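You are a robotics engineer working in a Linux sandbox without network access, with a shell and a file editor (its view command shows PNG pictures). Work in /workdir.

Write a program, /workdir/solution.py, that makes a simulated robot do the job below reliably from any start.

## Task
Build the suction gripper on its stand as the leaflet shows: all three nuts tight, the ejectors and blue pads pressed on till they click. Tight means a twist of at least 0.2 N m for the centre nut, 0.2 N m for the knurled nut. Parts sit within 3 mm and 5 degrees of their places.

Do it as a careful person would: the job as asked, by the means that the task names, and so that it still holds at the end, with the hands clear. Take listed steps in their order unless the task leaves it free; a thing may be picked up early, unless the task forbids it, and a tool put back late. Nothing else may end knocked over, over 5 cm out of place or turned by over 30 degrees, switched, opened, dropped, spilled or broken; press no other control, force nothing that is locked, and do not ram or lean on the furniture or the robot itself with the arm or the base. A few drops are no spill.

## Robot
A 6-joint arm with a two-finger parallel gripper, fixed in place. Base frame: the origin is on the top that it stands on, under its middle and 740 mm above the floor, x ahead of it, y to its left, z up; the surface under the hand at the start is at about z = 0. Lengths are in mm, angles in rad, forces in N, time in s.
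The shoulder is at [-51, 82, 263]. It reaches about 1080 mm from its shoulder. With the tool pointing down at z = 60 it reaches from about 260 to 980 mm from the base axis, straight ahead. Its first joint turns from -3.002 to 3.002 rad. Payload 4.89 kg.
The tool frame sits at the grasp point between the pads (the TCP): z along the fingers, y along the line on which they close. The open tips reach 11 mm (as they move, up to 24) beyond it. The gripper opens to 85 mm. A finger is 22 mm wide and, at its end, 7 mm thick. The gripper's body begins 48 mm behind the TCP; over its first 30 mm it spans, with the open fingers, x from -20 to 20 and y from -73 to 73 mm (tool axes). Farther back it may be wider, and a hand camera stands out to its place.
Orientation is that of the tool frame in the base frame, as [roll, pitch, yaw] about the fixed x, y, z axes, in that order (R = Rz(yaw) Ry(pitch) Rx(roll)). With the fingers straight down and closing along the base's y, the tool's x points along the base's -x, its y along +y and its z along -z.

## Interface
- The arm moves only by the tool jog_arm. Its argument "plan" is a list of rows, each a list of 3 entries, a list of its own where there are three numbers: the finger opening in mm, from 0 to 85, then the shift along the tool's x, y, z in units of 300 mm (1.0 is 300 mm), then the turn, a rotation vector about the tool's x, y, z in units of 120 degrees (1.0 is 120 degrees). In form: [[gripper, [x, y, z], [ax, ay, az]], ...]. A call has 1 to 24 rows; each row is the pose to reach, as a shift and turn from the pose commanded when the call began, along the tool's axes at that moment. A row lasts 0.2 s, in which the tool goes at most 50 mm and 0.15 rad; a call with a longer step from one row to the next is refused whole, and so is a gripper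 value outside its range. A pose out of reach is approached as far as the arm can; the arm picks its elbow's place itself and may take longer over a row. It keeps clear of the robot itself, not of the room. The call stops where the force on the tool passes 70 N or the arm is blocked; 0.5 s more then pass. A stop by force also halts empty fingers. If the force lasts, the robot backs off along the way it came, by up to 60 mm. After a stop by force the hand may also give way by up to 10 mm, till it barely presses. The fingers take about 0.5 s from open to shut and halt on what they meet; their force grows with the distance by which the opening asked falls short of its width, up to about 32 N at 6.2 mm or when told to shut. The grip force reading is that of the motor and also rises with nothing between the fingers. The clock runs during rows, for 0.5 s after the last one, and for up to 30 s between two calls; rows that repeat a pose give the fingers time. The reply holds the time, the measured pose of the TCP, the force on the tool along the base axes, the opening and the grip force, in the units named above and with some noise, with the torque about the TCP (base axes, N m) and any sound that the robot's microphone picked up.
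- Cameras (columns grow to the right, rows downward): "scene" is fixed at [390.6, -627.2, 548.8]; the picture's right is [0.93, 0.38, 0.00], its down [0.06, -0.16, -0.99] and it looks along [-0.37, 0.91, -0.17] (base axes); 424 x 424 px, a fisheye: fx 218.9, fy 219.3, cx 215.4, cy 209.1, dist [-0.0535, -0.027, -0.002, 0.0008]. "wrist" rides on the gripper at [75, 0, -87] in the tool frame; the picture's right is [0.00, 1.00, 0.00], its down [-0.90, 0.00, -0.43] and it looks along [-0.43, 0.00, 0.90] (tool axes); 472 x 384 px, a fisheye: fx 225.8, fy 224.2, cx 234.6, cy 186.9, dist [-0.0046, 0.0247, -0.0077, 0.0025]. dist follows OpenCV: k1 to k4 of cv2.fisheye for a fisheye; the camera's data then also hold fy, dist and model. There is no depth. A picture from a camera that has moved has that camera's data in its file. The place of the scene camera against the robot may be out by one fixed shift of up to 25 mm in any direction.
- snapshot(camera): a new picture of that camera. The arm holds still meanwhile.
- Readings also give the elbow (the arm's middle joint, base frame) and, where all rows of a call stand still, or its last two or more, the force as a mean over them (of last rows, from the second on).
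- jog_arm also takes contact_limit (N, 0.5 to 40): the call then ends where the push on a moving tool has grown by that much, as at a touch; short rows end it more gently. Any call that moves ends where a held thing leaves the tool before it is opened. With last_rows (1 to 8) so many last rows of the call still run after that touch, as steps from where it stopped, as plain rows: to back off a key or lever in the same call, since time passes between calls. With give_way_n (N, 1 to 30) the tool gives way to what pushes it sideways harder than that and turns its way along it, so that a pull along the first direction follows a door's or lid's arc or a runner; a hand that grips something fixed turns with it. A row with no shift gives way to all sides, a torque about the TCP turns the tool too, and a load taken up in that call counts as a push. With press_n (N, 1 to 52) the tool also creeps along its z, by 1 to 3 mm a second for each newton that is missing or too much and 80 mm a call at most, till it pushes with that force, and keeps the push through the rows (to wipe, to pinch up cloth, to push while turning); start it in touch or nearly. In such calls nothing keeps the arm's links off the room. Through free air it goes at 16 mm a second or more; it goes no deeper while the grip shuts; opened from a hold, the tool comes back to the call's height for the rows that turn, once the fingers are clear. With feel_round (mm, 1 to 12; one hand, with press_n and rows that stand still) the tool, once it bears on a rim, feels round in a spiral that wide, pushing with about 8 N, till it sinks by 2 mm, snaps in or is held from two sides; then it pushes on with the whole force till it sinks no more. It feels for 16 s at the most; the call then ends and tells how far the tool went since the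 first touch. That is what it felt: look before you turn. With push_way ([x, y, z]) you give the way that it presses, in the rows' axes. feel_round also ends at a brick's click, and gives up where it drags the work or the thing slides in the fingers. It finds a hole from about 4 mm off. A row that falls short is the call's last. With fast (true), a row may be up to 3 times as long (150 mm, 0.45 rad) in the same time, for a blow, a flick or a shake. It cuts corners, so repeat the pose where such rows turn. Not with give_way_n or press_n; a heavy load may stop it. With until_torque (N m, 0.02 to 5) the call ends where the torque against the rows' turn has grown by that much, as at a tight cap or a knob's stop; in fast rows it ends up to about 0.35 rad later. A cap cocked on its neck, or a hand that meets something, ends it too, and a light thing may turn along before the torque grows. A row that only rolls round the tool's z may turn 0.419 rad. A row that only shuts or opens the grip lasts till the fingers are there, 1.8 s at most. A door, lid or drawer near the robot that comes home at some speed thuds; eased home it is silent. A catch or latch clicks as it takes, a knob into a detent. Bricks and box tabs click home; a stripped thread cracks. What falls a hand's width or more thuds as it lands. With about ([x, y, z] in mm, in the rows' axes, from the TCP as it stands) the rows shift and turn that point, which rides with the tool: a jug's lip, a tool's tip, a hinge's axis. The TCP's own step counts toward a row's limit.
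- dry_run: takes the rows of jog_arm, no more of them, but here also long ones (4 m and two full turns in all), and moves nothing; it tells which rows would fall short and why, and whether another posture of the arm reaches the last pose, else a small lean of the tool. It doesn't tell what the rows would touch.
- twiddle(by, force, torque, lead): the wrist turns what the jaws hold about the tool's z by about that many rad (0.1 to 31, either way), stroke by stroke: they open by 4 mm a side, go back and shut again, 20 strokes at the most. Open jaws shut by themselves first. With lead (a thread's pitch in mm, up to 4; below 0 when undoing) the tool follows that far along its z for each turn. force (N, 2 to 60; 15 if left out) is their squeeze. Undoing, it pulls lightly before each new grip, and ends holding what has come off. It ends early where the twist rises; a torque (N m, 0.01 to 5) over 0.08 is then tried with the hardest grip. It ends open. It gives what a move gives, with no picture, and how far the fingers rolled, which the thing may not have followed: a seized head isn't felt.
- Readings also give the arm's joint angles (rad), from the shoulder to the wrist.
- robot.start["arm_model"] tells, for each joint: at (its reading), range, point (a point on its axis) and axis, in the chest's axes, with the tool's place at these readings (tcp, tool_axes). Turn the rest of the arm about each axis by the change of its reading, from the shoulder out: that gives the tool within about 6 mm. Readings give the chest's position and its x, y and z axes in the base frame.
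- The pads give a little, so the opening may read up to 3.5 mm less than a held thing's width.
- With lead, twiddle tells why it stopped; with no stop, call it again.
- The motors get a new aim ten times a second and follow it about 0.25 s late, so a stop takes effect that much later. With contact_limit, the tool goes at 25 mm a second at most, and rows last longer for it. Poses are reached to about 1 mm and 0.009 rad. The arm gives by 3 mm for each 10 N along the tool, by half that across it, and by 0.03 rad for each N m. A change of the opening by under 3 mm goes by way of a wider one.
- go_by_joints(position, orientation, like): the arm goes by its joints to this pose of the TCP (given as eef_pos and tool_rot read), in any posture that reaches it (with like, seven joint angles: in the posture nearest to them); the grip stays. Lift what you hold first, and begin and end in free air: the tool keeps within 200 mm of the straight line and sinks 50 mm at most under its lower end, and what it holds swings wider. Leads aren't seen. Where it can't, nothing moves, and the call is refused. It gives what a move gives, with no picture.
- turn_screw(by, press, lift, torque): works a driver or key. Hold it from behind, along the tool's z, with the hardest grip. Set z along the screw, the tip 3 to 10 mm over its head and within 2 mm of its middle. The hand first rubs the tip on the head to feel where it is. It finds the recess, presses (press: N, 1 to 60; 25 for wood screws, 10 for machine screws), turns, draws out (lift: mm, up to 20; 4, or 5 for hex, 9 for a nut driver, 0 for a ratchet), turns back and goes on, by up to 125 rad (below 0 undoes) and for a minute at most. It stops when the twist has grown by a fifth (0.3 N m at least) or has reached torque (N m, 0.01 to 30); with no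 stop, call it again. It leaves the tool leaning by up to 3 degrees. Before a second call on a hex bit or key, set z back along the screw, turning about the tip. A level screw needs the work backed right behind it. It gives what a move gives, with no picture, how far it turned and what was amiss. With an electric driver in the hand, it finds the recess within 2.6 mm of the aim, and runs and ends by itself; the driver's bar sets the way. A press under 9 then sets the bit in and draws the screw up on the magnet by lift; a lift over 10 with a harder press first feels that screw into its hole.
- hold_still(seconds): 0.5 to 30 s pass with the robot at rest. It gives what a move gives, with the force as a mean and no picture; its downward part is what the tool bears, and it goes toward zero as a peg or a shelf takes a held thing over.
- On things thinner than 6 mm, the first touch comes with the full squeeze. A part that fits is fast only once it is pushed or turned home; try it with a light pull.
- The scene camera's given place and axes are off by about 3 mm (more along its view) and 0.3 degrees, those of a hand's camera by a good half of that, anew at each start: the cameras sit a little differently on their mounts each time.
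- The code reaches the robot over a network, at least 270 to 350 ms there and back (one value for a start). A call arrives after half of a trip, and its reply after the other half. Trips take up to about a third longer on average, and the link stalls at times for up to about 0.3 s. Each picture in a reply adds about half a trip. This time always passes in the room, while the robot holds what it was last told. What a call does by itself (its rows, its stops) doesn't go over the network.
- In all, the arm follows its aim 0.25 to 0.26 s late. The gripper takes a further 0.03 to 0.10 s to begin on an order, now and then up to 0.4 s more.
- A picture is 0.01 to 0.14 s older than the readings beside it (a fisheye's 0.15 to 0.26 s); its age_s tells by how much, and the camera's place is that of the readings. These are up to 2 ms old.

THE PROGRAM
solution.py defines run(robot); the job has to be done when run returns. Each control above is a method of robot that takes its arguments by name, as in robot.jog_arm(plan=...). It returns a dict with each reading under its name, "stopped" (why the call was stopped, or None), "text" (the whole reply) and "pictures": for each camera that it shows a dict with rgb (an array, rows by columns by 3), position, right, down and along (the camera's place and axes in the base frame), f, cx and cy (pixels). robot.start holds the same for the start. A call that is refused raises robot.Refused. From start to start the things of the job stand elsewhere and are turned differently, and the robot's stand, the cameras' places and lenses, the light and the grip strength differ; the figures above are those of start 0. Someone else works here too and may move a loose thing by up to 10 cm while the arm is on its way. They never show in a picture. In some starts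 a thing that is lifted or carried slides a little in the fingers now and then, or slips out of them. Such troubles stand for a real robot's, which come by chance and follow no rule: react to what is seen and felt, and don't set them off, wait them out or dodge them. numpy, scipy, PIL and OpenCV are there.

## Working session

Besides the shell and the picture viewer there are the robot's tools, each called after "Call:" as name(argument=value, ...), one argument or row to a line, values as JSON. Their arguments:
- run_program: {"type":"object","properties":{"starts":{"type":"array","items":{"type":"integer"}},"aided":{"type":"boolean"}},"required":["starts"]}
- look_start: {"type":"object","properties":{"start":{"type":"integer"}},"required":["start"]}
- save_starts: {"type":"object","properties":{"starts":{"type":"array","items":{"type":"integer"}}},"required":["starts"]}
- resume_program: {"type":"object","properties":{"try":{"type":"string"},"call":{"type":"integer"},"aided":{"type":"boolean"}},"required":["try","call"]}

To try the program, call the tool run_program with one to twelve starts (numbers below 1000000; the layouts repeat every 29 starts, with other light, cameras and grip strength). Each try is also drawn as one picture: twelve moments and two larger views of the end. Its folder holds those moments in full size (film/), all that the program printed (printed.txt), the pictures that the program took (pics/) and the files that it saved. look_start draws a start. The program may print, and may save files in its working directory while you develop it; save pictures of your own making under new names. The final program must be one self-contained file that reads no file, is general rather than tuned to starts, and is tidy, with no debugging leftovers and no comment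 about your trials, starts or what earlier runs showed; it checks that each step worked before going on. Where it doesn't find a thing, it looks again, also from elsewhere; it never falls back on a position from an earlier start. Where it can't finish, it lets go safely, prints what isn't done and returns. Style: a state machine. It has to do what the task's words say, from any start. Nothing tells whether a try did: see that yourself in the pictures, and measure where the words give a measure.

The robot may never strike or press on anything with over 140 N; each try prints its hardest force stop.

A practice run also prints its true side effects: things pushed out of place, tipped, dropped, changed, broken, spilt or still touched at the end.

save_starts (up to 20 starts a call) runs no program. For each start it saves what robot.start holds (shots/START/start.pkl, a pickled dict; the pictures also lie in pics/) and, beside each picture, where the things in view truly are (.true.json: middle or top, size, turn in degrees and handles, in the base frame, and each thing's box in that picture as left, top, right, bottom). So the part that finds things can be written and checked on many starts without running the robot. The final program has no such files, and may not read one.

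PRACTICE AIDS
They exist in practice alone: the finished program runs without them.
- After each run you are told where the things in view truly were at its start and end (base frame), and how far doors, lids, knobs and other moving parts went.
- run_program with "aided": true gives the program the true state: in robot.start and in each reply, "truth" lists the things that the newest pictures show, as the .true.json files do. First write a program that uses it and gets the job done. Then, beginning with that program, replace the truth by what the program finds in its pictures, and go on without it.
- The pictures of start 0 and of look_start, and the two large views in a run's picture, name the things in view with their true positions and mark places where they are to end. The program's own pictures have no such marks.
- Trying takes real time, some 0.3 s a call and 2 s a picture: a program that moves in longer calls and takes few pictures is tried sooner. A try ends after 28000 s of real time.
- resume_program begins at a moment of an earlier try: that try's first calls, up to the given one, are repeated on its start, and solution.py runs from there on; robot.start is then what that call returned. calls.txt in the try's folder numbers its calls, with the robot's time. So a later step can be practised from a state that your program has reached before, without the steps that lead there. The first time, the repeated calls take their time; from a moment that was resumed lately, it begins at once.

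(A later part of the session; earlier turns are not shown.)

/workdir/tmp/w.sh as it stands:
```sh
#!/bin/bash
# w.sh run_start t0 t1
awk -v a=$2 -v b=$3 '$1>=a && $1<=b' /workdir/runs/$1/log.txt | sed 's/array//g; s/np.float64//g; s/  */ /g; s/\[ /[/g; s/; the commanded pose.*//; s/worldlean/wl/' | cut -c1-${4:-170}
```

```bash
cd /workdir; tmp/w.sh 033_start593 1600 1990 190 | grep -v "look\|settle" | head -120
```

```text
 1603.2 press 6 {} off [0.73 0.29 5.02] tilt 0.2 yaw 0.1 F [0.97 0.78 1.52]
 1605.2 reply ['heard: snap']
 1605.2 press 18 {} off [0.75 0.4 -1.08] tilt 0.1 yaw 0.1 F [-0.74 1.58 12.14]
 1606.4 press 2 {} off [0.81 0.39 -0.98] tilt 0.2 yaw 0.1 F [2.37 -2.55 4.77]
 1609.3 height -0.05 [0.26 0.38 -0.05 -0.02 0. -0. ] 
 1609.3 SAY the pad is on
 1609.3 plan pad [570.59 431.21 20.7 ] tilt 180 aside False ('cost 9.9 sq 0 flip 0 open 28 back 48 wl 29', 'tip', ([0.63, 0.37, 12.86])) cpu 1.1
 1614.4 refresh True [1.06 -0.11 -0. -0. 0. -0. ]
 1621.9 feel [-0.03 0.08 -0.43]
 1623.7 grip 9.0 12.6 [-1.21 -2. 4.14]
 1627.2 SAY pick: the fingers didn't close on the pad
 1633.2 detect 2 []
 1638.8 plan pad [574.75 432.92 20.7 ] tilt 180 aside False ('cost 10.0 sq 0 flip 0 open 28 back 144 wl 29', 'tip', ([-0.52, 0.52, 12.86])) cpu 1.1
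 1647.2 refresh True [-1.17 0.95 0. -0. -0. -0. ]
 1655.7 feel [-0.15 0. 0.09]
 1656.9 grip 9.0 19.3 [0.01 0.12 0.06]
 1656.9 hold q 0.65 change [0.13 0.17 0. 0. 0. -0.22] mid [1.7 -0.16 25.56] w 19.3
 1659.2 feel [0.22 -0.3 0.34]
 1665.6 INJECT pad [63.38 125.39 243.4 ]
 1667.3 reply ['heard: thud, thud']
 1670.4 SAY put_aside: the pad slipped out of the fingers
 1677.1 detect 2 []
 1691.0 plan pad [406.79 375.57 9.24] tilt 88 aside False ('cost 7.0 sq 0 flip 0 open 25 back 48 wl 19', 'tip', ([-0. , -3.71, 13.51])) cpu 0.4
 1693.7 refresh True [0.22 0.05 -1.16 -0. 1.75 0.07]
 1693.7 plan pad [405.84 376.26 9.24] tilt 88 aside False ('cost 10.0 sq 0 flip 0 open 28 back 48 wl 19', 'tip', ([-0. , -2.88, 18.16])) cpu 0.5
 1695.9 refresh True [-0.2 -0.03 0.65 -0. -0.6 -0.02]
 1703.8 feel [0.01 0.66 0.06]
 1705.1 grip 9.0 19.3 [0.1 -0.1 -0.16]
 1705.1 hold q 0.59 change [0.05 0.35 0. -0. -0. -0.5 ] mid [-4.06 -0.39 22.58] w 19.3
 1707.6 feel [-0.2 0.71 -0.93]
 1717.7 hold q 0.81 change [-2.89 -0.1 -6.39 0.04 5.72 0.45] mid [-4.05 -0.25 28.71] w 19.3
 1717.7 SAY put_aside: the pad has turned in the fingers
 1717.7 hold q 0.82 change [0. -0.01 0.01 -0. 0. -0.04] mid [-4.05 -0.23 28.69] w 19.3
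 1725.8 hold q 0.92 change [-6.78 -0.2 -4.78 -0.16 11.57 -1.1 ] mid [-4.04 -0.14 33.34] w 19.3
 1725.8 SAY put_aside: the pad has turned in the fingers
 1725.8 hold q 0.89 change [-0. -0.01 0.02 0. -0. 0.11] mid [-4.03 -0.13 33.32] w 19.3
 1728.2 hold q 0.92 change [-0. 0.06 -0.05 0. -0. 0.34] mid [-4.03 -0.17 33.37] w 19.3
 1733.3 feel [0.25 0.33 0.09]
 1736.3 refresh True [-0.48 -2.88 10.03 -12.13 1.13 0.24]
 1736.3 SAY put the pad aside
 1741.5 detect 2 [('pad', ([435.39, 341.12, 6.06]), 73)]
 1741.5 plan pad [435.39 341.12 6.06] tilt 73 aside False ('cost 4.4 sq 0 flip 0 open 32 back 48 wl 9', 'tip', ([-0. , -5.82, 12.11])) cpu 0.3
 1741.5 INJECT drag
 1741.5 drag pad [435.39 341.12 6.06] 73 (0, 32, ([-2.77, -35.89, 0. ]), ([-0.36, -5.82, 13.08]))
 1750.1 feel [-0.63 1.01 0.33]
 1751.4 grip 0 21.2 [-0.03 0.2 -0.01]
 1755.3 feel [-0.97 -0.28 0.23]
 1756.7 feel touched [0.03 0.12 -11.27]
 1761.1 SAY dragged the pad toward the open
 1769.2 detect 2 []
 1775.0 plan pad [433.54 304.58 9.24] tilt 88 aside False ('cost 5.3 sq 0 flip 0 open 32 back 48 wl 19', 'tip', ([-0. , -3.71, 13.51])) cpu 0.2
 1777.7 refresh True [-0.11 0.01 -0.23 0. 0.06 0. ]
 1784.4 feel [0.21 0.16 0.81]
 1785.7 grip 9.0 19.6 [-0.28 -0.03 0.74]
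 1785.7 hold q 0.76 change [-0.2 0.22 -0. -0. -0. -0.4 ] mid [-0.01 -0.22 19.33] w 19.6
 1788.0 feel [-0.4 0.46 0.29]
 1796.3 hold q 0.85 change [1.68 -0.26 -7.82 -0.48 5.45 0.63] mid [-4.26 -0.15 26.86] w 19.6
 1801.3 feel touched [4.33 -0.2 -1.03]
 1804.3 refresh True [0.3 3.87 -0. 0. -0. -0. ]
 1804.3 SAY put the pad aside
 1814.9 detect 2 [('pad', ([435.1 , 305.11, -0. ]), 0)]
 1814.9 plan pad [435.1 305.11 -0. ] tilt 0 aside False ('cost 0.0 sq 1 flip 0 open 32 back 48 wl 0', 'tip', ([0., 0., 6.])) cpu 0.1
 1819.7 refresh True [-0.17 0.14 -0. 0. -0. 0. ]
 1826.7 feel [-0.67 -0.26 -0.46]
 1827.9 grip 9.0 19.8 [-0.23 -0.1 0.17]
 1827.9 hold q 0.84 change [0.45 0.45 -0. -0. 0. -0. ] mid [0.22 -0.45 15.6 ] w 19.8
 1830.4 feel [-0.13 0.4 0.64]
 1833.1 hold q 0.80 change [-0. -0.05 -0.25 -0. -0. 0. ] mid [0.22 -0.39 15.85] w 19.8
 1839.0 press 6 {} off [0.76 0.1 5.41] tilt 0.1 yaw -0.1 F [0.56 0.64 0.96]
 1841.0 reply ['heard: snap']
 1841.0 press 18 {} off [0.64 0.15 -0.8 ] tilt 0.3 yaw -0.1 F [-1.22 1.52 11.58]
 1842.3 press 2 {} off [0.66 0.1 -0.79] tilt 0.6 yaw -0.2 F [3.13 -2.26 5.03]
 1845.7 height 0.89 [-0.1 0.41 0.89 -0.03 -0.02 0. ] 
 1845.7 SAY the pad is on
 1845.7 plan pad [742.09 274.15 0.12] tilt 0 aside False ('cost 0.0 sq 1 flip 0 open 32 back 84 wl 0', 'tip', ([0., 0., 6.])) cpu 0.1
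 1849.5 refresh True [-0.01 0.38 0. -0. -0. 0. ]
 1859.2 feel [-0.3 0.7 0.45]
 1860.4 grip 9.0 19.9 [-0.02 -0.18 0.05]
 1860.4 hold q 0.92 change [0.27 0.05 -0. -0. 0. -0. ] mid [0.02 -0.05 14.68] w 19.9
 1864.4 feel [-0.67 0.2 0.25]
 1867.5 hold q 0.76 change [-0. -0.05 -0.43 0. 0. -0. ] mid [0.02 -0. 15.11] w 19.9
 1871.2 press 6 {} off [0.61 -0.08 5.2 ] tilt 0.3 yaw 0.1 F [-0.28 0.59 2.89]
 1873.3 reply ['heard: snap']
 1873.3 press 18 {} off [0.82 -0.13 -0.6 ] tilt 0.6 yaw 0.1 F [-1.42 0.67 12.9 ]
 1874.5 press 2 {} off [0.78 -0.01 -0.5 ] tilt 0.6 yaw 0.1 F [3.78 -1.28 5.78]
 1877.9 height 0.11 [0.38 -0.34 0.11 0.02 0.02 -0. ] 
 1877.9 SAY the pad is on
 1877.9 plan pad [664.55 510.96 -0. ] tilt 0 aside False ('cost 0.0 sq 1 flip 0 open 32 back 48 wl 0', 'tip', ([0., 0., 6.])) cpu 0.1
 1881.8 refresh True [0.17 -0.5 -0. 0. -0. 0. ]
 1889.5 feel [-0.34 0.24 0.24]
 1890.8 grip 9.0 20.2 [0.08 -0.27 0.13]
 1890.8 hold q 0.78 change [0.59 0.14 -0. -0. 0. -0. ] mid [-0.25 -0.14 14.9 ] w 20.2
 1893.2 feel [0.99 0.54 -0.16]
 1897.2 hold q 0.80 change [0. -0.03 -0.04 -0. 0. -0. ] mid [-0.25 -0.11 14.94] w 20.2
 1903.2 press 6 {} off [0.62 -0.03 5.48] tilt 0.2 yaw 0.3 F [0.35 0.4 2.37]
 1905.2 reply ['heard: snap']
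 1905.2 press 18 {} off [0.36 -0.13 -0.21] tilt 0.4 yaw 0.3 F [-1.5 0.54 12.67]
 1906.5 press 2 {} off [0.31 -0.12 -0.21] tilt 0.4 yaw 0.3 F [4.31 -1.34 5.48]
 1909.8 height -0.93 [0.58 0.06 -0.93 0. 0.03 -0. ] 
 1909.8 SAY the pad is on
 1909.8 plan pad [821.85 338.06 20.7 ] tilt 180 aside False ('cost 9.9 sq 0 flip 0 open 28 back 48 wl 29', 'tip', ([0.73, 0. , 12.86])) cpu 0.8
 1913.9 refresh True [0.78 0.51 -0. -0. 0. -0. ]
 1921.2 feel [0.56 0.5 -0.42]
 1923.0 grip 9.0 12.3 [-1.72 -1.18 3.96]
 1926.5 SAY pick: the fingers didn't close on the pad
 1931.2 detect 2 [('pad', ([824.76, 340.45, 20.7 ]), 180)]
 1931.2 plan pad [824.76 340.45 20.7 ] tilt 180 aside False ('cost 10.0 sq 0 flip 0 open 28 back 48 wl 29', 'tip', ([-0. , 0.73, 12.86])) cpu 0.8
 1937.5 refresh True [0.04 1.68 -0. -0. 0. 0. ]
 1943.7 feel [0.08 -0.34 0.65]
 1945.0 grip 9.0 19.7 [0.14 0.18 0.31]
 1945.0 hold q 0.65 change [-0.37 0.18 0. -0. 0. 0.25] mid [1.97 -0.18 25. ] w 19.7
 1947.4 feel [-0.23 -0.41 0.83]
 1953.3 reply ['heard: thud']
 1954.4 reply ['heard: thud, thud, thud, thud', 'stopped in row 2: the held thing left the tool
 1955.7 reply ['heard: thud, thud']
 1955.7 SAY put_aside: the pad slipped out of the fingers
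 1966.4 detect 2 []
 1976.6 height None checking
 1976.6 plan pad [861.66 298.9 -0.67] tilt 7 aside False ('cost 0.0 sq 1 flip 0 open 32 back 48 wl 7', 'tip', ([0., 0., 6.])) cpu 0.0
 1979.9 refresh True [0.24 -0.85 -0.04 -0.28 -0.22 2.72]
```

```bash
cd /workdir && ls && wc -l dev/*.py && cat mk.sh && cat tmp/ed.py && cat tmp/w.sh
```

```text
__pycache__
dev
dev_026
dev_029
dev_030
dev_031
mk.sh
pics
runs
shots
solution.py
start0
tmp
    39 dev/base0.py
    53 dev/dbg.py
    14 dev/e1.py
    14 dev/e10.py
    22 dev/e11.py
    22 dev/e12.py
    14 dev/e2.py
    24 dev/e3.py
    45 dev/e4.py
    48 dev/e5.py
    61 dev/e6.py
    67 dev/e7.py
    68 dev/e8.py
    21 dev/e9.py
   103 dev/fault.py
   285 dev/p1_geo.py
   301 dev/p2_vision.py
   206 dev/p3_world.py
   118 dev/p4_hand.py
   204 dev/p5_parts.py
   264 dev/p6_find.py
   279 dev/p7_grasp.py
   726 dev/p8_job.py
  2998 total
#!/bin/bash
cd /workdir; cat dev/p[1-8]_*.py "$@" > solution.py; python3 -m py_compile solution.py; date
import glob
def sub(n,a,b):
    f=glob.glob(f'/workdir/dev/p{n}_*.py')[0] if isinstance(n,int) else n
    s=open(f).read(); assert s.count(a)==1,(f,a[:80],s.count(a)); open(f,'w').write(s.replace(a,b))
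def span(n,a,z,b):
    f=glob.glob(f'/workdir/dev/p{n}_*.py')[0]
    s=open(f).read(); assert s.count(a)==1,(f,a,s.count(a)); i=s.index(a); j=s.index(z,i+1) if z else len(s); open(f,'w').write(s[:i]+b+s[j:])
#!/bin/bash
# w.sh run_start t0 t1
awk -v a=$2 -v b=$3 '$1>=a && $1<=b' /workdir/runs/$1/log.txt | sed 's/array//g; s/np.float64//g; s/  */ /g; s/\[ /[/g; s/; the commanded pose.*//; s/worldlean/wl/' | cut -c1-${4:-170}
```

```bash
cd /workdir && cat dev/p8_job.py
```

```text
# ------------------------------------------------------------------- the job

PITCH, TORQUE = 1.25, 0.38
SETBACKS, MOVES, SWEEPS = 20, 30, 5
TIPS = (0, 0.15, -0.15, 0.4, -0.4, 0.7, -0.7)       # by how much a part may have tipped in the fingers
HAND_LANE = Shape([(-55, -70, -320, 105, 70, 0)])   # the room that the hand needs behind a grasp


class Setback(Exception):
    """Something didn't work as planned and has to be tried anew."""


class Job:
    """A state machine: each state is a method that returns the next one."""

    def __init__(self, robot):
        self.hand, self.arm = Hand(robot), Kinematics(robot.start)
        self.seats, self.seat = [], None
        self.part = self.grasp = self.spot = self.held = None
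        self.hints, self.missed, self.shunned, self.bad_spots, self.lane = [], [], [], [], []
        self.aside, self.setbacks, self.first_width = False, 0, 0.0

    def run(self):
        state = self.find_bench
        while state is not None:
            try:
                state = state()
            except (Setback, self.hand.robot.Refused) as setback:
                self.say(f"{state.__name__}: {setback}")
                state = self.after_setback(state)

    def say(self, text):
        print(f"{self.hand.reply['time_s']:7.1f} s  {text}")

    def after_setback(self, state):
        counter = self.seat or self
        counter.setbacks += 1
        if state == self.finish:
            return None
        if counter.setbacks > SETBACKS + 4 * (self.held is not None):
            return self.finish
        return state if self.seat is None else self.recover

    # ---- moving and looking

    def riding(self):
        """Points that move with the tool."""
        if self.held is None:
            return np.vstack([gripper_points(w)[::3] for w in {round(self.hand.width), round(self.hand.opening)}])
        return np.vstack([gripper_points(round(self.grasp.width))[::3], at(self.held, self.part.shape.skin[::2])])

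    def way_to(self, T):
        pace = 45.0 if self.held is None else 30.0
        return self.planner.way(self.hand.aim, T, self.riding(), self.bench.obstacles(), pace)

    def travel(self, T, way=None):
        way = way or self.way_to(T)
        if way is None:
            self.rise(50)
            way = self.way_to(T)
        if way is None:
            raise Setback("there is no free way")
        stop = self.hand.follow(way)
        self.check_hold()
        if stop:
            raise Setback(stop)

    def take_posture(self, flipped):
        """Flips the wrist or turns it back, with the tool held out level."""
        hand, arm = self.hand, self.arm
        if arm.flipped == flipped:
            return
        for pan in self.planner.home[0] + np.array([0, -0.3, 0.3, -0.6, 0.6, -0.9, 0.9]):
            before, after = (arm.tool((pan, 300, 190, PI / 2, s * (0.45 if flipped else -0.45), 0.5)) for s in (1, -1))
            points, things = self.riding(), self.bench.obstacles()
            with arm.posture(flipped):
                roomy = self.planner.free(after, points, things, 39)
            way = roomy and self.planner.free(before, points, things, 39) and self.way_to(before)
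            if way:
                self.travel(before, way)
                hand.swing(after, np.multiply(hand.reply["joint angles"], (1, 1, 1, 1, 1, -1, 1)))
                arm.flipped = hand.reply["joint angles"][5] < 0
                break
        if arm.flipped != flipped:
            raise Setback("there is no room to flip the wrist")

    def rise(self, distance):
        """Backs out, upward or along the tool, whichever has more room."""
        start, points, things = self.hand.aim, self.riding(), self.bench.obstacles()
        inward = -unit((start[:3, 3] - self.arm.hub) * (1, 1, 0))
        best = (-np.inf, start)
        for bonus, way in ((1, -start[:3, 2]), (0, UP), (-2, unit(UP + inward)), (-2, unit(UP - inward))):
            rooms = [self.planner.rooms(shift(*f * distance * way) @ start, points, things) for f in (0.2, 0.5, 1)]
            if all(room is not None for room in rooms):
                score = bonus + sum(min(room.min(), 4) for room in rooms)
                best = max(best, (score, shift(*distance * way) @ start), key=lambda pair: pair[0])
        self.hand.line(best[1], 12)

    def look_at(self, target, distance, azimuth, slant=0.3):
        """A view of the target from about that side and slant, or None if there is none to be had."""
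        sight = self.hand.mount[:3, 3] + distance * np.array([-np.sin(0.3), 0, np.cos(0.3)])
        wanted, options = heading(azimuth) * np.sin(slant) + UP * np.cos(slant), []
        for i, lean, side in itertools.product(range(-6, 6), (0, 0.2, -0.2, 0.4, -0.4, 0.6, -0.6), (0, 0.3, -0.3)):
            T = spin(z=azimuth + i * PI / 6) @ FLIP @ spin(y=lean) @ spin(x=side)
            T = pose(target - T[:3, :3] @ sight, T[:3, :3])
            miss = np.linalg.norm(unit((T @ self.hand.mount)[:3, 3] - target) - wanted)
            options.append((3 * miss + 0.5 * abs(lean) + 0.7 * abs(side) + 0.03 * abs(i), len(options), T))
        points, things = self.riding(), self.bench.obstacles()
        for _, _, T in sorted(options):
            way = self.planner.free(T, points, things, TRAVEL_ROOM) and self.way_to(T)
            if way:
                self.travel(T, way)
                return self.hand.look()
        return None

    def look_round(self, target, distance, azimuths, slant=0.3):
        views = [self.look_at(target, distance, azimuth, slant) for azimuth in azimuths]
        return [view for view in views if view is not None]

    def clear_views(self, place, distance, without=()):
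        """Two views of the place from different sides, with as little in the way as can be."""
        solids = blockers(self.bench.things(without) + self.bench.furniture)
        points, options, views = place + np.array([heading(i * PI / 3) for i in range(6)]) * 18, [], []
        for azimuth, slant in itertools.product(np.arange(12) * PI / 6, (0.45, 0.75, 1.0)):
            eye = place + distance * (heading(azimuth) * np.sin(slant) + UP * np.cos(slant))
            hidden = np.any([solid.hides(at(inverse(T), points), at(inverse(T), eye)) for solid, T in solids], axis=0)
            detour = np.linalg.norm(eye - self.hand.T[:3, 3])
            options.append((3 * hidden.mean() + slant + detour / 2000, azimuth, slant))
        for _ in range(4):
            if len(views) < 2 and options:
                _, azimuth, slant = min(options)
                views += self.look_round(place, distance, [azimuth], slant)
                options = [option for option in options if abs(wrap(option[1] - azimuth)) > 1.0]
        return views

    def sweep(self, turn_number):
        """Views of the whole working part of the mat; each sweep looks from other places."""
        mat, step = self.bench.mat, (0, 70, -70)[turn_number % 3]
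        places = [(x + step, -40 + step / 2, -PI / 2) for x in (-420, -200, 20, 240, 440)] \
            + [(x + step, -240, PI / 2) for x in (440, 240, 20, -200, -420)]
        return [view for x, y, side in places for view in
                self.look_round(at(mat, (x, y, 0)), 330, [yaw_of(mat) + side + step / 70], 0.3 + abs(step) / 300)]

    # ---- holding

    def check_hold(self):
        hand, stop = self.hand, self.hand.reply.get("stopped") or ""
        if self.held is not None and (hand.width < self.grasp.width - 7 or "left the tool" in stop):
            T, self.held = hand.T @ self.held, None
            hand.grip(self.grasp.opening)
            if self.part.kind is self.seat.kind and np.linalg.norm(gap(self.seat.goal, T)[:2]) < 12:
                self.mark_seated()
            else:
                self.hints.insert(0, T[:3, 3] * (1, 1, 0))
            raise Setback(f"the {self.part.kind.name} slipped out of the fingers")

    def mark_seated(self):
        self.seat.part, self.part.T = self.part, self.seat.goal
        self.bench.built.append(self.part)

    def measure_hold(self, lifted=True):
        """Measures the part in the fingers.  One picture can't tell a small part's depth from its
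        side shift: till it is lifted the depth is known, and from then on it is taken to slide down."""
        self.check_hold()
        view, kind = self.hand.look(), self.part.kind
        T = view.tool @ self.held
        pivot = pose(middle_of(kind, T), view.tool[:3, :3])
        others = blockers(t for t in self.bench.things() if apart(t.T, T) < 200)

        def best_fit(play, guesses):
            starts = (pivot @ shift(z=z) @ spin(y=tip) @ inverse(pivot) @ T for z, tip in guesses)
            fits = (fit(kind.shape, start, [view], others, play, (6, 4, 2, 1.5), pivot) for start in starts)
            return max(fits, key=lambda pair: pair[1])

        play = (FIXED, 0.5, 5, FIXED, FIXED, 0.03) if lifted else (3, 0.5, FIXED, FIXED, FIXED, 0.03)
        found, score = best_fit(play, [(0, 0)])
        if score < 0.55 and view.colours(pivot[:3, 3]).max() < 70:
            view.gain = 2.5
            found, score = best_fit(play, [(0, 0)])
        if kind.leans or lifted and score < 0.6:
            guesses = [(0, 0)] if score > 0.75 else itertools.product((0, 4, 8), TIPS)
            play = (5, 0.5, 5, 0.1, 0.1, 0.05) if kind.leans else (0.1, 0.5, 5, FIXED, 0.1, 0.05)
            other, better = best_fit(play, guesses)
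            slid = np.linalg.norm(gap(T, other) / (5, 5, 4, 0.12, 0.12, 0.12)) > 1
            if better > score - 0.02 if kind.leans else slid and better > score + 0.2:
                found, score = other, better
        if score > 0.35:
            self.held = inverse(view.tool) @ found
        return view, score

    def holds_square(self):
        """Whether the part sits in the fingers well enough to be put on."""
        slant = np.arccos(np.clip(-self.held[2, 2], -1, 1))
        depth = tip_reach(self.grasp.width) - middle_of(self.part.kind, self.held)[2]
        return self.grasp.square and slant < 0.12 and depth > self.part.kind.depths[-1] - 1.5 \
            and abs(self.hand.width - self.first_width) < 2.5

    def let_go(self, extra=9.0):
        self.held = None
        self.hand.grip(self.grasp.width + extra)

    def ghosts(self, kind):
        """The parts that will be built before the last one of this kind is taken."""
        last = max(i for i, seat in enumerate(self.seats) if seat.kind is kind)
        return [Thing(seat.kind.shape, seat.T, seat.kind) for seat in self.seats[:last] if seat.part is None]

    # ---- states: getting to know the bench

    def find_bench(self):
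        hand = self.hand
        self.planner = Planner(self.arm, hand.aim)
        views, here = [hand.first_view], self.arm.coordinates(hand.aim)
        rolls = wrap(here[5] + np.array([2.1, -2.1]) + 0.5 * self.setbacks)
        for roll in sorted(rolls, key=lambda r: abs(r - here[5])):
            hand.follow(self.planner.leg(self.arm.coordinates(hand.aim), np.r_[here[:5], np.clip(roll, -2.9, 2.9)]))
            views.append(hand.look())
        mat, score = find_mat(views)
        if score < 800:
            raise Setback("the mat isn't in sight")
        self.bench = Bench(mat)
        self.planner = Planner(self.arm, pose(at(mat, (0, -150, 250)), FLIP[:3, :3]))
        self.grasper = Grasper(self.planner, self.bench, hand)
        self.home = level(at(mat, (0, -170, 330)), yaw_of(mat) - PI / 2) @ FLIP
        self.travel(shift(z=max(0, hand.aim[2, 3] - 330)) @ self.home)
        self.leaflet = Thing(LEAFLET_ZONE, find_leaflet(mat, [hand.look()])[0])
        self.bench.furniture.append(self.leaflet)
        return self.survey

    def survey(self):
        bench, views = self.bench, self.sweep(self.setbacks)
        self.leaflet.T = find_leaflet(bench.mat, best_views(self.leaflet.T[:3, 3], views, 5) or views)[0]
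        self.leaflet.shape = LEAFLET
        chart, tries = Chart(bench.mat, views, blockers(bench.furniture)), [(bench.mat, 0.0)]
        for seed in itertools.islice(chart.patches(STANDS.paint, STANDS.height, STANDS.half, 0), 6):
            tries += [bench.identify(STANDS, seed, [view]) for view in best_views(seed[:3, 3], views, 2)]
        T, score = max(tries, key=lambda pair: pair[1])
        if score < 0.4:
            raise Setback("the stand isn't in sight")
        target, yaw = at(T, 40 * UP), yaw_of(T)
        close = self.look_round(target, 215, yaw + PI / 2 * np.arange(4)) \
            + self.look_round(target, 225, yaw + np.array([-2.3, -0.8]), 0.75)
        self.hand.mount, T, share = calibrate(STAND, T, close + best_views(target, views, 4), self.hand.mount)
        if share < 0.65:
            raise Setback("the camera's views of the stand don't agree")
        for view in views:
            view.remount(self.hand.mount)
        bench.fixtures.append(Thing(STAND, T, STANDS))
        self.seats = leaflet_order(bench.fixtures[0])
        bench.detect(views + close)
        bench.unknown = []
        self.say(f"found {len(bench.loose)} of {len(self.seats)} parts")
        return self.choose

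    def search(self):
        """Looks for missing parts, first where they are likely to be."""
        self.take_posture(False)
        if self.hints:
            views = self.clear_views(self.hints.pop(0) + 10 * UP, 270)
        else:
            self.seat.sweeps += 1
            count = sum(seat.sweeps for seat in self.seats)
            if self.seat.sweeps > SWEEPS:
                self.say(f"the {self.seat.kind.name} is nowhere to be seen")
                return self.finish
            if count % 2 == 0:
                self.bench.phantoms = []
            stand = self.bench.fixtures[0].T
            views = self.sweep(count)
            for i in range(4):
                views += self.look_round(stand[:3, 3], 300, [yaw_of(stand) + 0.8 * count + i * PI / 2], 0.9)
        if views:
            self.bench.detect(views)
        return self.choose

    def inspect(self):
        """Takes a closer look at a part that was only doubtfully seen."""
        self.take_posture(False)
        part = self.bench.doubts.pop(0)
        self.bench.loose.append(part)
        try:
            views = self.clear_views(middle_of(part.kind, part.T), 200 + part.kind.half[0], [part])
        finally:
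            self.bench.loose.remove(part)
        self.bench.confirm(part, views, 0.05 * self.seat.sweeps)
        return self.choose

    def check_seat(self):
        """Looks whether a part that went astray has come to rest on the seat's pins."""
        seat, kind = self.seat, self.seat.kind
        seat.checked, T = seat.setbacks, self.seen_at_seat()
        if T is not None and not any(same_spot(t, kind, T, 17) for t in self.bench.loose):
            self.part, self.hand.snapped = Thing(kind.shape, T, kind), False
            self.mark_seated()
        return self.choose

    # ---- states: fetching a part

    def choose(self):
        """Picks the next seat, and the part to be moved for it."""
        bench = self.bench
< truncated lines 303-408 >
... @ T, 12)
            hand.feel(shift(z=-14) @ hand.aim, 3)
            hand.grip(opening)
            part.T = shift(*(hand.T - T)[:2, 3]) @ part.T
        hand.line(hand.aim @ shift(z=-DRAG_BACK), 12)
        self.rise(35)
        self.forget(part)
        self.say(f"dragged the {part.kind.name} toward the open")
        return self.choose

    def forget(self, part):
        self.bench.loose.remove(part)
        self.hints.insert(0, part.T[:3, 3] * (1, 1, 0))

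    def fail_grasp(self, T, why):
        """Backs out, and has the part looked for anew: it may have moved, or never have been there."""
        self.shunned.append(T)
        self.hand.line(T @ shift(z=-self.grasp.back), 12)
        self.forget(self.part)
        if sum(apart(S, T) < 25 for S in self.shunned) % 4 == 0:
            self.bench.phantoms.append(self.part)
        raise Setback(why)

    def pick(self):
        hand, part, name = self.hand, self.part, self.part.kind.name
        for _ in range(3):
            self.take_posture(self.grasp.flipped)
            before, hand.opening = part.T, self.grasp.opening
            self.travel(part.T @ self.grasp.tool @ shift(z=-self.grasp.back))
            if not self.bench.refresh(part, hand.look()) and not any(apart(T, before) < 4 for T in self.missed):
                self.missed.append(before)
                self.forget(part)
                raise Setback(f"the {name} isn't where it was")
            if part.kind.symmetry > 2 and max(tilt_of(before), tilt_of(part.T)) < 0.3:
                part.T = part.T @ spin(z=-gap(before, part.T)[5])
            step, others = gap(before, part.T), self.bench.obstacles([part])
            if np.linalg.norm(step[:3]) < 6 and np.linalg.norm(step[3:]) < 0.15 \
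                    and self.grasper.reachable(part, self.grasp, 0.0, others):
                break
            if not self.plan(part, self.aside):
                raise Setback(f"the {name} can't be grasped as it lies")
        else:
            raise Setback(f"the {name} can't be measured steadily")
        grasp = self.grasp
        T, part.views = part.T @ grasp.tool, []
        hand.settle(T @ shift(z=-min(grasp.back, 40)), 1.2)
        if hand.feel(T, 6):
            if apart(hand.T, T) > 2.5:
                self.fail_grasp(T, f"the fingers met something beside the {name}")
            hand.line(hand.aim @ shift(z=-0.8))
        error = gap(T, hand.T)
        hand.grip(grasp.width - 11)
        if not -4.5 < hand.width - grasp.width < 2.5:
            hand.grip(max(grasp.opening, hand.width + 5))
            self.fail_grasp(T, f"the fingers didn't close on the {name}")
        self.bench.loose.remove(part)
        self.first_width, hand.opening, hand.snapped = hand.width, 0.0, False
        self.held = shift(-error[0], 0, -error[2]) @ inverse(grasp.tool)
        if part.kind.leans:
            self.hints.append(part.T[:3, 3] * (1, 1, 0))
        self.measure_hold(lifted=False)
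        start = hand.aim
        for step in grasp.way_out:
            if hand.feel(start @ step, 22, 5.0):
                self.check_hold()
                raise Setback(f"the {name} is caught")
        return self.put_on if self.holds_square() else self.put_aside

    def put_aside(self):
        """Sets the part down where the hand can take it squarely when its turn comes."""
        hand, part = self.hand, self.part
        self.grasp.square = False
        spot = self.free_spot(part, self.grasp, self.held)
        if spot is None:
            as_it_hangs = dataclasses.replace(self.grasp, rests=[pose(R=(FLIP @ self.held)[:3, :3])])
            spot = self.free_spot(part, as_it_hangs, self.held)
        if spot is None:
            return self.put_back
        self.travel(shift(z=40) @ spot @ inverse(self.held))
        before, (view, _) = self.held, self.measure_hold()
        if np.linalg.norm(gap(before, self.held)[3:]) > 0.1:
            raise Setback(f"the {part.kind.name} has turned in the fingers")
        ground = at(spot, part.shape.skin) * (1, 1, 0)
        ground = ground[view.sees(ground, [(part.shape.solid, view.tool @ self.held)] + blockers(self.bench.things()))]
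        if len(ground) > 10 and is_green(view.colours(ground), 20).mean() < 0.7 - 0.2 * len(self.bad_spots):
            self.bad_spots.append(spot)
            raise Setback("the spot isn't bare")
        T = spot @ inverse(self.held)
        touched = hand.feel(shift(z=-5) @ T, 3 + 2 * part.kind.leans)
        self.check_hold()
        if touched and hand.T[2, 3] - T[2, 3] > 7:
            self.bad_spots.append(spot)
            hand.line(shift(z=45) @ T, 12)
            raise Setback("something lies on the spot")
        part.T, part.views = shift(*(hand.T - T)[:2, 3]) @ part.kind.settled(spot), []
        self.let_go(12)
        self.bench.loose.append(part)
        hand.line(hand.aim @ shift(z=-55), 15)
        if not self.bench.refresh(part, hand.look()) or self.seat.setbacks > 2:
            self.forget(part)
        self.bad_spots = []
        self.say(f"put the {part.kind.name} aside")
        return self.choose

    def put_back(self):
        """Takes the part back the way it came, as far as it will go."""
        hand, grasp = self.hand, self.grasp
        way = [self.part.T @ grasp.tool @ step for step in (*grasp.way_out[::-1], np.eye(4))]
        self.travel(way[0])
        for T in way[1:]:
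            if hand.feel(T, 5):
                break
        self.let_go(grasp.opening - grasp.width)
        self.hints.insert(0, self.part.T[:3, 3] * (1, 1, 0))
        self.shunned.append(way[-1])
        hand.line(hand.aim @ shift(z=-grasp.back), 12)
        return self.choose

    # ---- states: putting a part on

    def put_on(self):
        hand, kind = self.hand, self.seat.kind
        goal = self.grasper.seating(self.seat, self.grasp.width, self.held)
        if goal is None:
            return self.put_aside
        self.travel(shift(z=kind.entry + 24) @ goal @ inverse(self.held))
        self.measure_hold()
        if not self.holds_square():
            return self.put_aside
        hand.settle(shift(z=kind.entry + 4) @ goal @ inverse(self.held), 0.5)
        if not self.lower(goal):
            hand.press(1, 2)
            hand.feel(shift(z=kind.entry + 24 - gap(goal, hand.T @ self.held)[2]) @ hand.aim, 25, 5.0)
            self.check_hold()
            self.grasp.square = self.seat.setbacks % 3 != 2
            raise Setback(f"the {kind.name} didn't go on")
        if kind.joint == "snaps":
            self.snap(goal)
        hand.press(2, 2)
        self.mark_seated()
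        self.let_go()
        hand.line(shift(z=55) @ hand.aim, 15)
        return self.fasten

    def lower(self, goal):
        """Works the held part down over its pins; tells whether it went on."""
        hand, kind = self.hand, self.seat.kind
        enough = {"rests": 1.8, "screws": kind.entry - 3.0, "snaps": kind.entry - 2.0}[kind.joint]
        force = 10 if kind.joint == "rests" else 6
        height, stalls = np.inf, 0
        while stalls < 4:
            if stalls % 2:
                hand.press(force, 2, feel_round=3)
            else:
                hand.press(force, 8 if kind.joint == "rests" else 5)
            self.check_hold()
            before, off = height, gap(goal, hand.T @ self.held)
            height = off[2]
            if np.linalg.norm(off[:2]) > 4.5 or height < -5:
                return False
            if height < enough:
                return True
            if height > before - 1.0:
                self.measure_hold()
                stalls += 1
                if gap(goal, hand.T @ self.held)[2] < enough:
                    return True
        return False

    def snap(self, goal):
        """Presses the held part till it clicks, or till the fingers slide on it."""
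        hand = self.hand
        for force, rows, options in ((18, 6, {}), (10, 2, {"feel_round": 3}), (22, 5, {}), (28, 4, {}), (34, 4, {})):
            if not hand.snapped and gap(goal, hand.T @ self.held)[2] > -3.5:
                hand.press(force, rows, **options)
        self.check_hold()

    def fasten(self):
        """Checks the part in its seat, and tightens it or presses it home till it is fast."""
        seat, kind = self.seat, self.seat.kind
        height = self.height_in_seat()
        if kind.joint == "screws":
            self.tighten(height)
            self.measure_built()
        elif not (height < 2.0 if kind.joint == "rests" else self.hand.snapped and height < 3.0 or self.push_home()):
            self.unseat(seat.goal @ shift(z=max(self.height_in_seat(), 2.0)))
            raise Setback(f"the {kind.name} doesn't go home")
        seat.done, self.shunned, self.missed = True, [], []
        self.say(f"the {kind.name} is on")
        return self.choose

    def unseat(self, T):
        """Takes the seat's part for a loose one at T again, or for a missing one."""
        seat, part = self.seat, self.seat.part
        self.bench.built.remove(part)
        if T is None:
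            self.hints.insert(0, seat.goal[:3, 3] * (1, 1, 0))
            seat.checked = seat.setbacks + 1
        else:
            self.bench.loose.append(Thing(part.shape, T, part.kind))
        seat.part = None

    def height_in_seat(self):
        """How high the part stands over its seat; it has to be squarely on its pins."""
        T = self.seen_at_seat()
        if T is None or not self.seat.lined_up(T):
            self.unseat(T)
            raise Setback(f"the {self.seat.kind.name} isn't in its seat")
        return gap(self.seat.goal, T)[2]

    def seen_at_seat(self):
        """The pose of a part on the seat's pins, be it askew, or None."""
        seat, kind = self.seat, self.seat.kind
        others, views = self.bench.around(seat.goal, kind, [seat.part]), []

        def best_fit(guesses, views, play, reaches):
            fits = (fit(kind.shape, seat.goal @ guess, views, others, play, reaches, seat.goal) for guess in guesses)
            return max(fits, key=lambda pair: pair[1])

        for attempt in range(3):
            view = self.hand.look() if attempt == 0 else \
                self.look_at(at(seat.goal, 15 * UP), 200, yaw_of(seat.goal) + (attempt - 1.5) * PI, 0.6)
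            if view is not None:
                views.append(view)
                play = (0.6, 0.6, 6, 0.06, 0.06, 0.02) if attempt else (0.4, 0.4, 6, 0.003, 0.003, 0.02)
                T, score = best_fit((shift(z=z) for z in range(0, int(kind.entry) + 1, 4)), [view], play, (4, 2, 1.5))
                if score > 0.5 and seat.lined_up(T):
                    return T
        askew = (shift(z=z) @ pose(R=turn(tilt * heading(i * PI / 4))) for z in (kind.entry / 2, kind.entry)
                 for tilt in ((0.05, 0.2) if kind.leans else (0.25, 0.55)) for i in range(8))
        T, score = best_fit(askew, views, (10, 10, 10, 0.3, 0.3, 0.3), (9, 6, 3, 1.5))
        return T if score > 0.5 and len(views) > 1 else None

    def over_seat(self, width, tips):
        """The tool's pose with the tips at that height over the seat, with the least turn from the present one."""
        seat = self.seat
        self.take_posture(seat.flipped)
        poses = [seat.goal @ spin(z=i * PI / 6) @ shift(z=tips + tip_reach(width)) @ FLIP for i in range(12)]
        points, things = gripper_points(round(width) + 10, 2.0), self.bench.obstacles([seat.part])
        poses = [T for T in poses if self.planner.free(shift(z=3) @ T, points, things, 1.0)]
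        if not poses:
            raise Setback(f"there is no room over the {seat.kind.name}")
        return min(poses, key=lambda T: np.linalg.norm(gap(self.hand.aim, T)[3:]))

    def tighten(self, height):
        hand, kind = self.hand, self.seat.kind
        width = kind.faces[0][1]
        for attempt in range(6):
            T = self.over_seat(width, max(height, 0) + 3.5)
            hand.opening = width + 10
            self.travel(shift(z=40) @ T)
            hand.settle(shift(z=20) @ T, 0.6)
            if hand.feel(T, 6):
                hand.line(shift(z=55) @ T, 15)
                raise Setback(f"the fingers met something beside the {kind.name}")
            reply = hand.twiddle(31, lead=PITCH, torque=TORQUE)
            hand.opening = max(hand.width, width + 10)
            hand.line(shift(z=55) @ hand.aim, 15)
            height = self.height_in_seat()
            if "torque asked for" in (reply["stopped"] or "") and reply["width"] > width and height < 2 + 0.2 * attempt:
                return
        raise Setback(f"the {kind.name} doesn't come tight")

    def push_home(self):
        """Presses on the part with the shut fingers; tells whether it clicked or was felt to be home."""
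        hand, kind = self.hand, self.seat.kind
        top = kind.shape.solid.high[2]
        T = self.over_seat(0, top + kind.entry + 2)
        hand.opening = 0.0
        self.travel(shift(z=25) @ T)
        hand.settle(T, 0.8)
        for force in (10, 20, 28, 36):
            if not hand.snapped:
                hand.press(force, 6)
        height = gap(self.seat.goal, hand.T)[2] - tip_reach(0) - top
        hand.press(2, 2)
        hand.line(shift(z=45) @ hand.aim, 15)
        hand.grip(60)
        return hand.snapped or abs(height) < 1.5

    def measure_built(self):
        """Measures the part that the last nut has fixed: its holes leave it a little play."""
        seat = min((s for s in self.seats if s.kind.leans and s.done),
                   key=lambda s: np.linalg.norm(middle_of(s.kind, s.T) - self.seat.goal[:3, 3]))
        part, (half_x, half_y), views = seat.part, seat.kind.half, []
        along, reach = (0, 0.6 * half_x) if half_x > half_y else (PI / 2, 0.5 * half_y)
        for side in (along - PI, along):
            views += self.look_round(at(part.T, reach * heading(side) + 15 * UP), 175, [yaw_of(part.T) + side])
        others = self.bench.around(part.T, part.kind, [part])
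        T, score = fit(part.shape, part.T, views, others, (1, 1, 0.3, 0.003, 0.003, 0.02))
        if score > 0.5:
            part.T = T

    # ---- states: trouble and the end

    def recover(self):
        """Gets the hand clear, and goes on with the part in it if there is one."""
        points, things = self.riding(), self.bench.obstacles()
        if not self.planner.free(self.hand.aim, points, things, TRAVEL_ROOM) or not self.hand.sure:
            self.rise(35)
        self.check_hold()
        if self.held is None:
            return self.choose
        self.measure_hold()
        return self.put_on if self.holds_square() else self.put_aside

    def finish(self):
        left = [seat.kind.name for seat in self.seats if not seat.done]
        print("the gripper is built" if self.seats and not left else "not done: " + (", ".join(left) or "everything"))
        if self.held is not None:
            self.put_back()
        if self.seats:
            self.take_posture(False)
            self.travel(self.home)
        return None


def run(robot):
    Job(robot).run()
```

```bash
cd /workdir && sed -n 298,412p dev/p8_job.py
```

```text
    # ---- states: fetching a part

    def choose(self):
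        """Picks the next seat, and the part to be moved for it."""
        bench = self.bench
        self.seat = next((seat for seat in self.seats if not seat.done), None)
        if self.seat is None:
            return self.finish
        if self.seat.part is not None:
            return self.fasten
        complete = not any(bench.missing(seat.kind) for seat in self.seats)
        if complete and not any(bench.missing(kind) for kind in TRAYS):
            self.hints = []
        parts = sorted((t for t in bench.loose if t.kind is self.seat.kind), key=lambda t: apart(t.T, self.seat.T))
        if bench.open_doubts():
            return self.inspect
        if self.hints:
            return self.search
        if bench.missing(self.seat.kind) and self.seat.checked < self.seat.setbacks:
            return self.check_seat
        if self.seat.kind.joint == "rests" and not (complete or self.seat.sweeps):
            return self.search
        self.seat.moves, self.lane = self.seat.moves + 1, []
        self.seat.flipped = self.grasper.needs_flip(self.seat)
        if self.seat.moves > MOVES:
            return self.finish
        if not parts:
            covers = filter(may_cover, bench.loose)
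            return self.pick if self.seat.sweeps and any(self.plan(t, True) for t in covers) else self.search
        early = (t for t in bench.loose if self.seat.kind.joint == "rests" and self.would_be_covered(t))
        if any(self.plan(t, True) for t in early) or any(self.plan(t, False) for t in parts) \
                or any(self.plan(other, True) for t in parts for other in self.in_the_way_of(t)):
            return self.pick
        self.part = parts[self.seat.setbacks % len(parts)]
        return self.drag_clear

    def would_be_covered(self, part):
        """Whether what is built before its turn would be in the way of the hand."""
        ghosts, above = self.ghosts(part.kind), at(shift(z=75 - part.T[2, 3]) @ part.T, part.shape.skin)
        if self.arm.radius(part.T[:3, 3]) < 850 and not any(g.room(above, 45) < 0 for g in ghosts if g.kind.leans):
            return False
        with self.arm.posture(False):
            return self.grasper.best(part, self.bench.obstacles(self.bench.loose) + ghosts, limit=2.2) is None

    def in_the_way_of(self, part):
        """The loose parts that keep the hand from this one, or from a spot at which to take it anew."""
        loose, self.bench.loose, self.lane = self.bench.loose, [part], []
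        planned = self.plan(part, False)
        self.bench.loose = loose
        if not planned:
            return []
        grasp, others = self.grasp, [t for t in loose if t is not part]
        places = [part.T] if grasp.square else [part.T, self.spot]
        points = np.vstack([gripper_points(grasp.opening), at(inverse(grasp.tool), part.shape.skin)])
        lying_there = Thing(part.shape, part.kind.settled(places[-1]))
        with self.arm.posture(grasp.flipped):
            rooms = [self.planner.rooms(T @ grasp.tool @ step, points, others)
                     for T in places for step in (np.eye(4), shift(z=-grasp.back), *grasp.way_out)]
        rooms = np.min([room for room in rooms if room is not None]
                       + [[t.room(at(lying_there.T, part.shape.skin)) for t in others]], axis=0)
        self.lane = [lying_there] + [Thing(HAND_LANE, T @ grasp.tool) for T in places]
        return [others[i] for i in np.argsort(rooms) if rooms[i] < TRAVEL_ROOM + 1]

    def best_grasp(self, part, things, seat):
        """The best grasp with either posture of the wrist; only one in the seat's posture goes straight on."""
        wanted, best, limit = seat is not None and seat.flipped, None, np.inf
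        near = self.arm.radius(part.T[:3, 3]) < (600 if wanted else 420)
        for flipped, suited in ((wanted, seat), (not wanted, None)):
            if near or not flipped:
                with self.arm.posture(flipped):
                    best = self.grasper.best(part, things, suited, self.shunned, limit) or best
            if best is not None:
                limit = best.cost - FLIP_COST - REGRASP_COST * (seat is not None)
        return best

    def plan(self, part, aside):
        """Settles on a grasp of the part; unless it goes straight on, there has to be a spot for it."""
        for _ in range(4):
            grasp = self.best_grasp(part, self.bench.obstacles([part]), None if aside else self.seat)
            if grasp is None:
                break
            grasp.square &= not aside and grasp.flipped == self.seat.flipped
            with self.arm.posture(grasp.flipped):
                spot = None if grasp.square else self.free_spot(part, grasp, inverse(grasp.tool))
            if grasp.square or spot is not None:
                self.part, self.grasp, self.spot, self.aside = part, grasp, spot, aside
                return True
            self.shunned.append(part.T @ grasp.tool)
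        return False

    def free_spot(self, part, grasp, held):
        flipped = self.seat.flipped and part.kind is self.seat.kind
        ghosts = self.ghosts(part.kind) + [part] * bool(may_cover(part)) + self.lane
        return self.grasper.free_spot(part, grasp, held, ghosts, self.bad_spots, flipped)

    def drag_clear(self):
        """Drags a part that can't be lifted as it lies into the open, and has it looked for anew."""
        hand, part = self.hand, self.part
        with self.arm.posture(False):
            drag = self.grasper.drag(part, self.shunned)
        if drag is None:
            self.forget(part)
            raise Setback(f"the {part.kind.name} can't be grasped")
        T, opening, way = drag
        self.shunned.append(T)
        self.take_posture(False)
        hand.opening = opening
        self.travel(T @ shift(z=-DRAG_BACK))
        if not hand.feel(T, 6) or apart(hand.T, T) < 4:
            hand.grip(0)
            hand.feel(shift(*way + 2 * UP) @ T, 12)
            hand.feel(shift(z=-14) @ hand.aim, 3)
            hand.grip(opening)
            part.T = shift(*(hand.T - T)[:2, 3]) @ part.T
        hand.line(hand.aim @ shift(z=-DRAG_BACK), 12)
```

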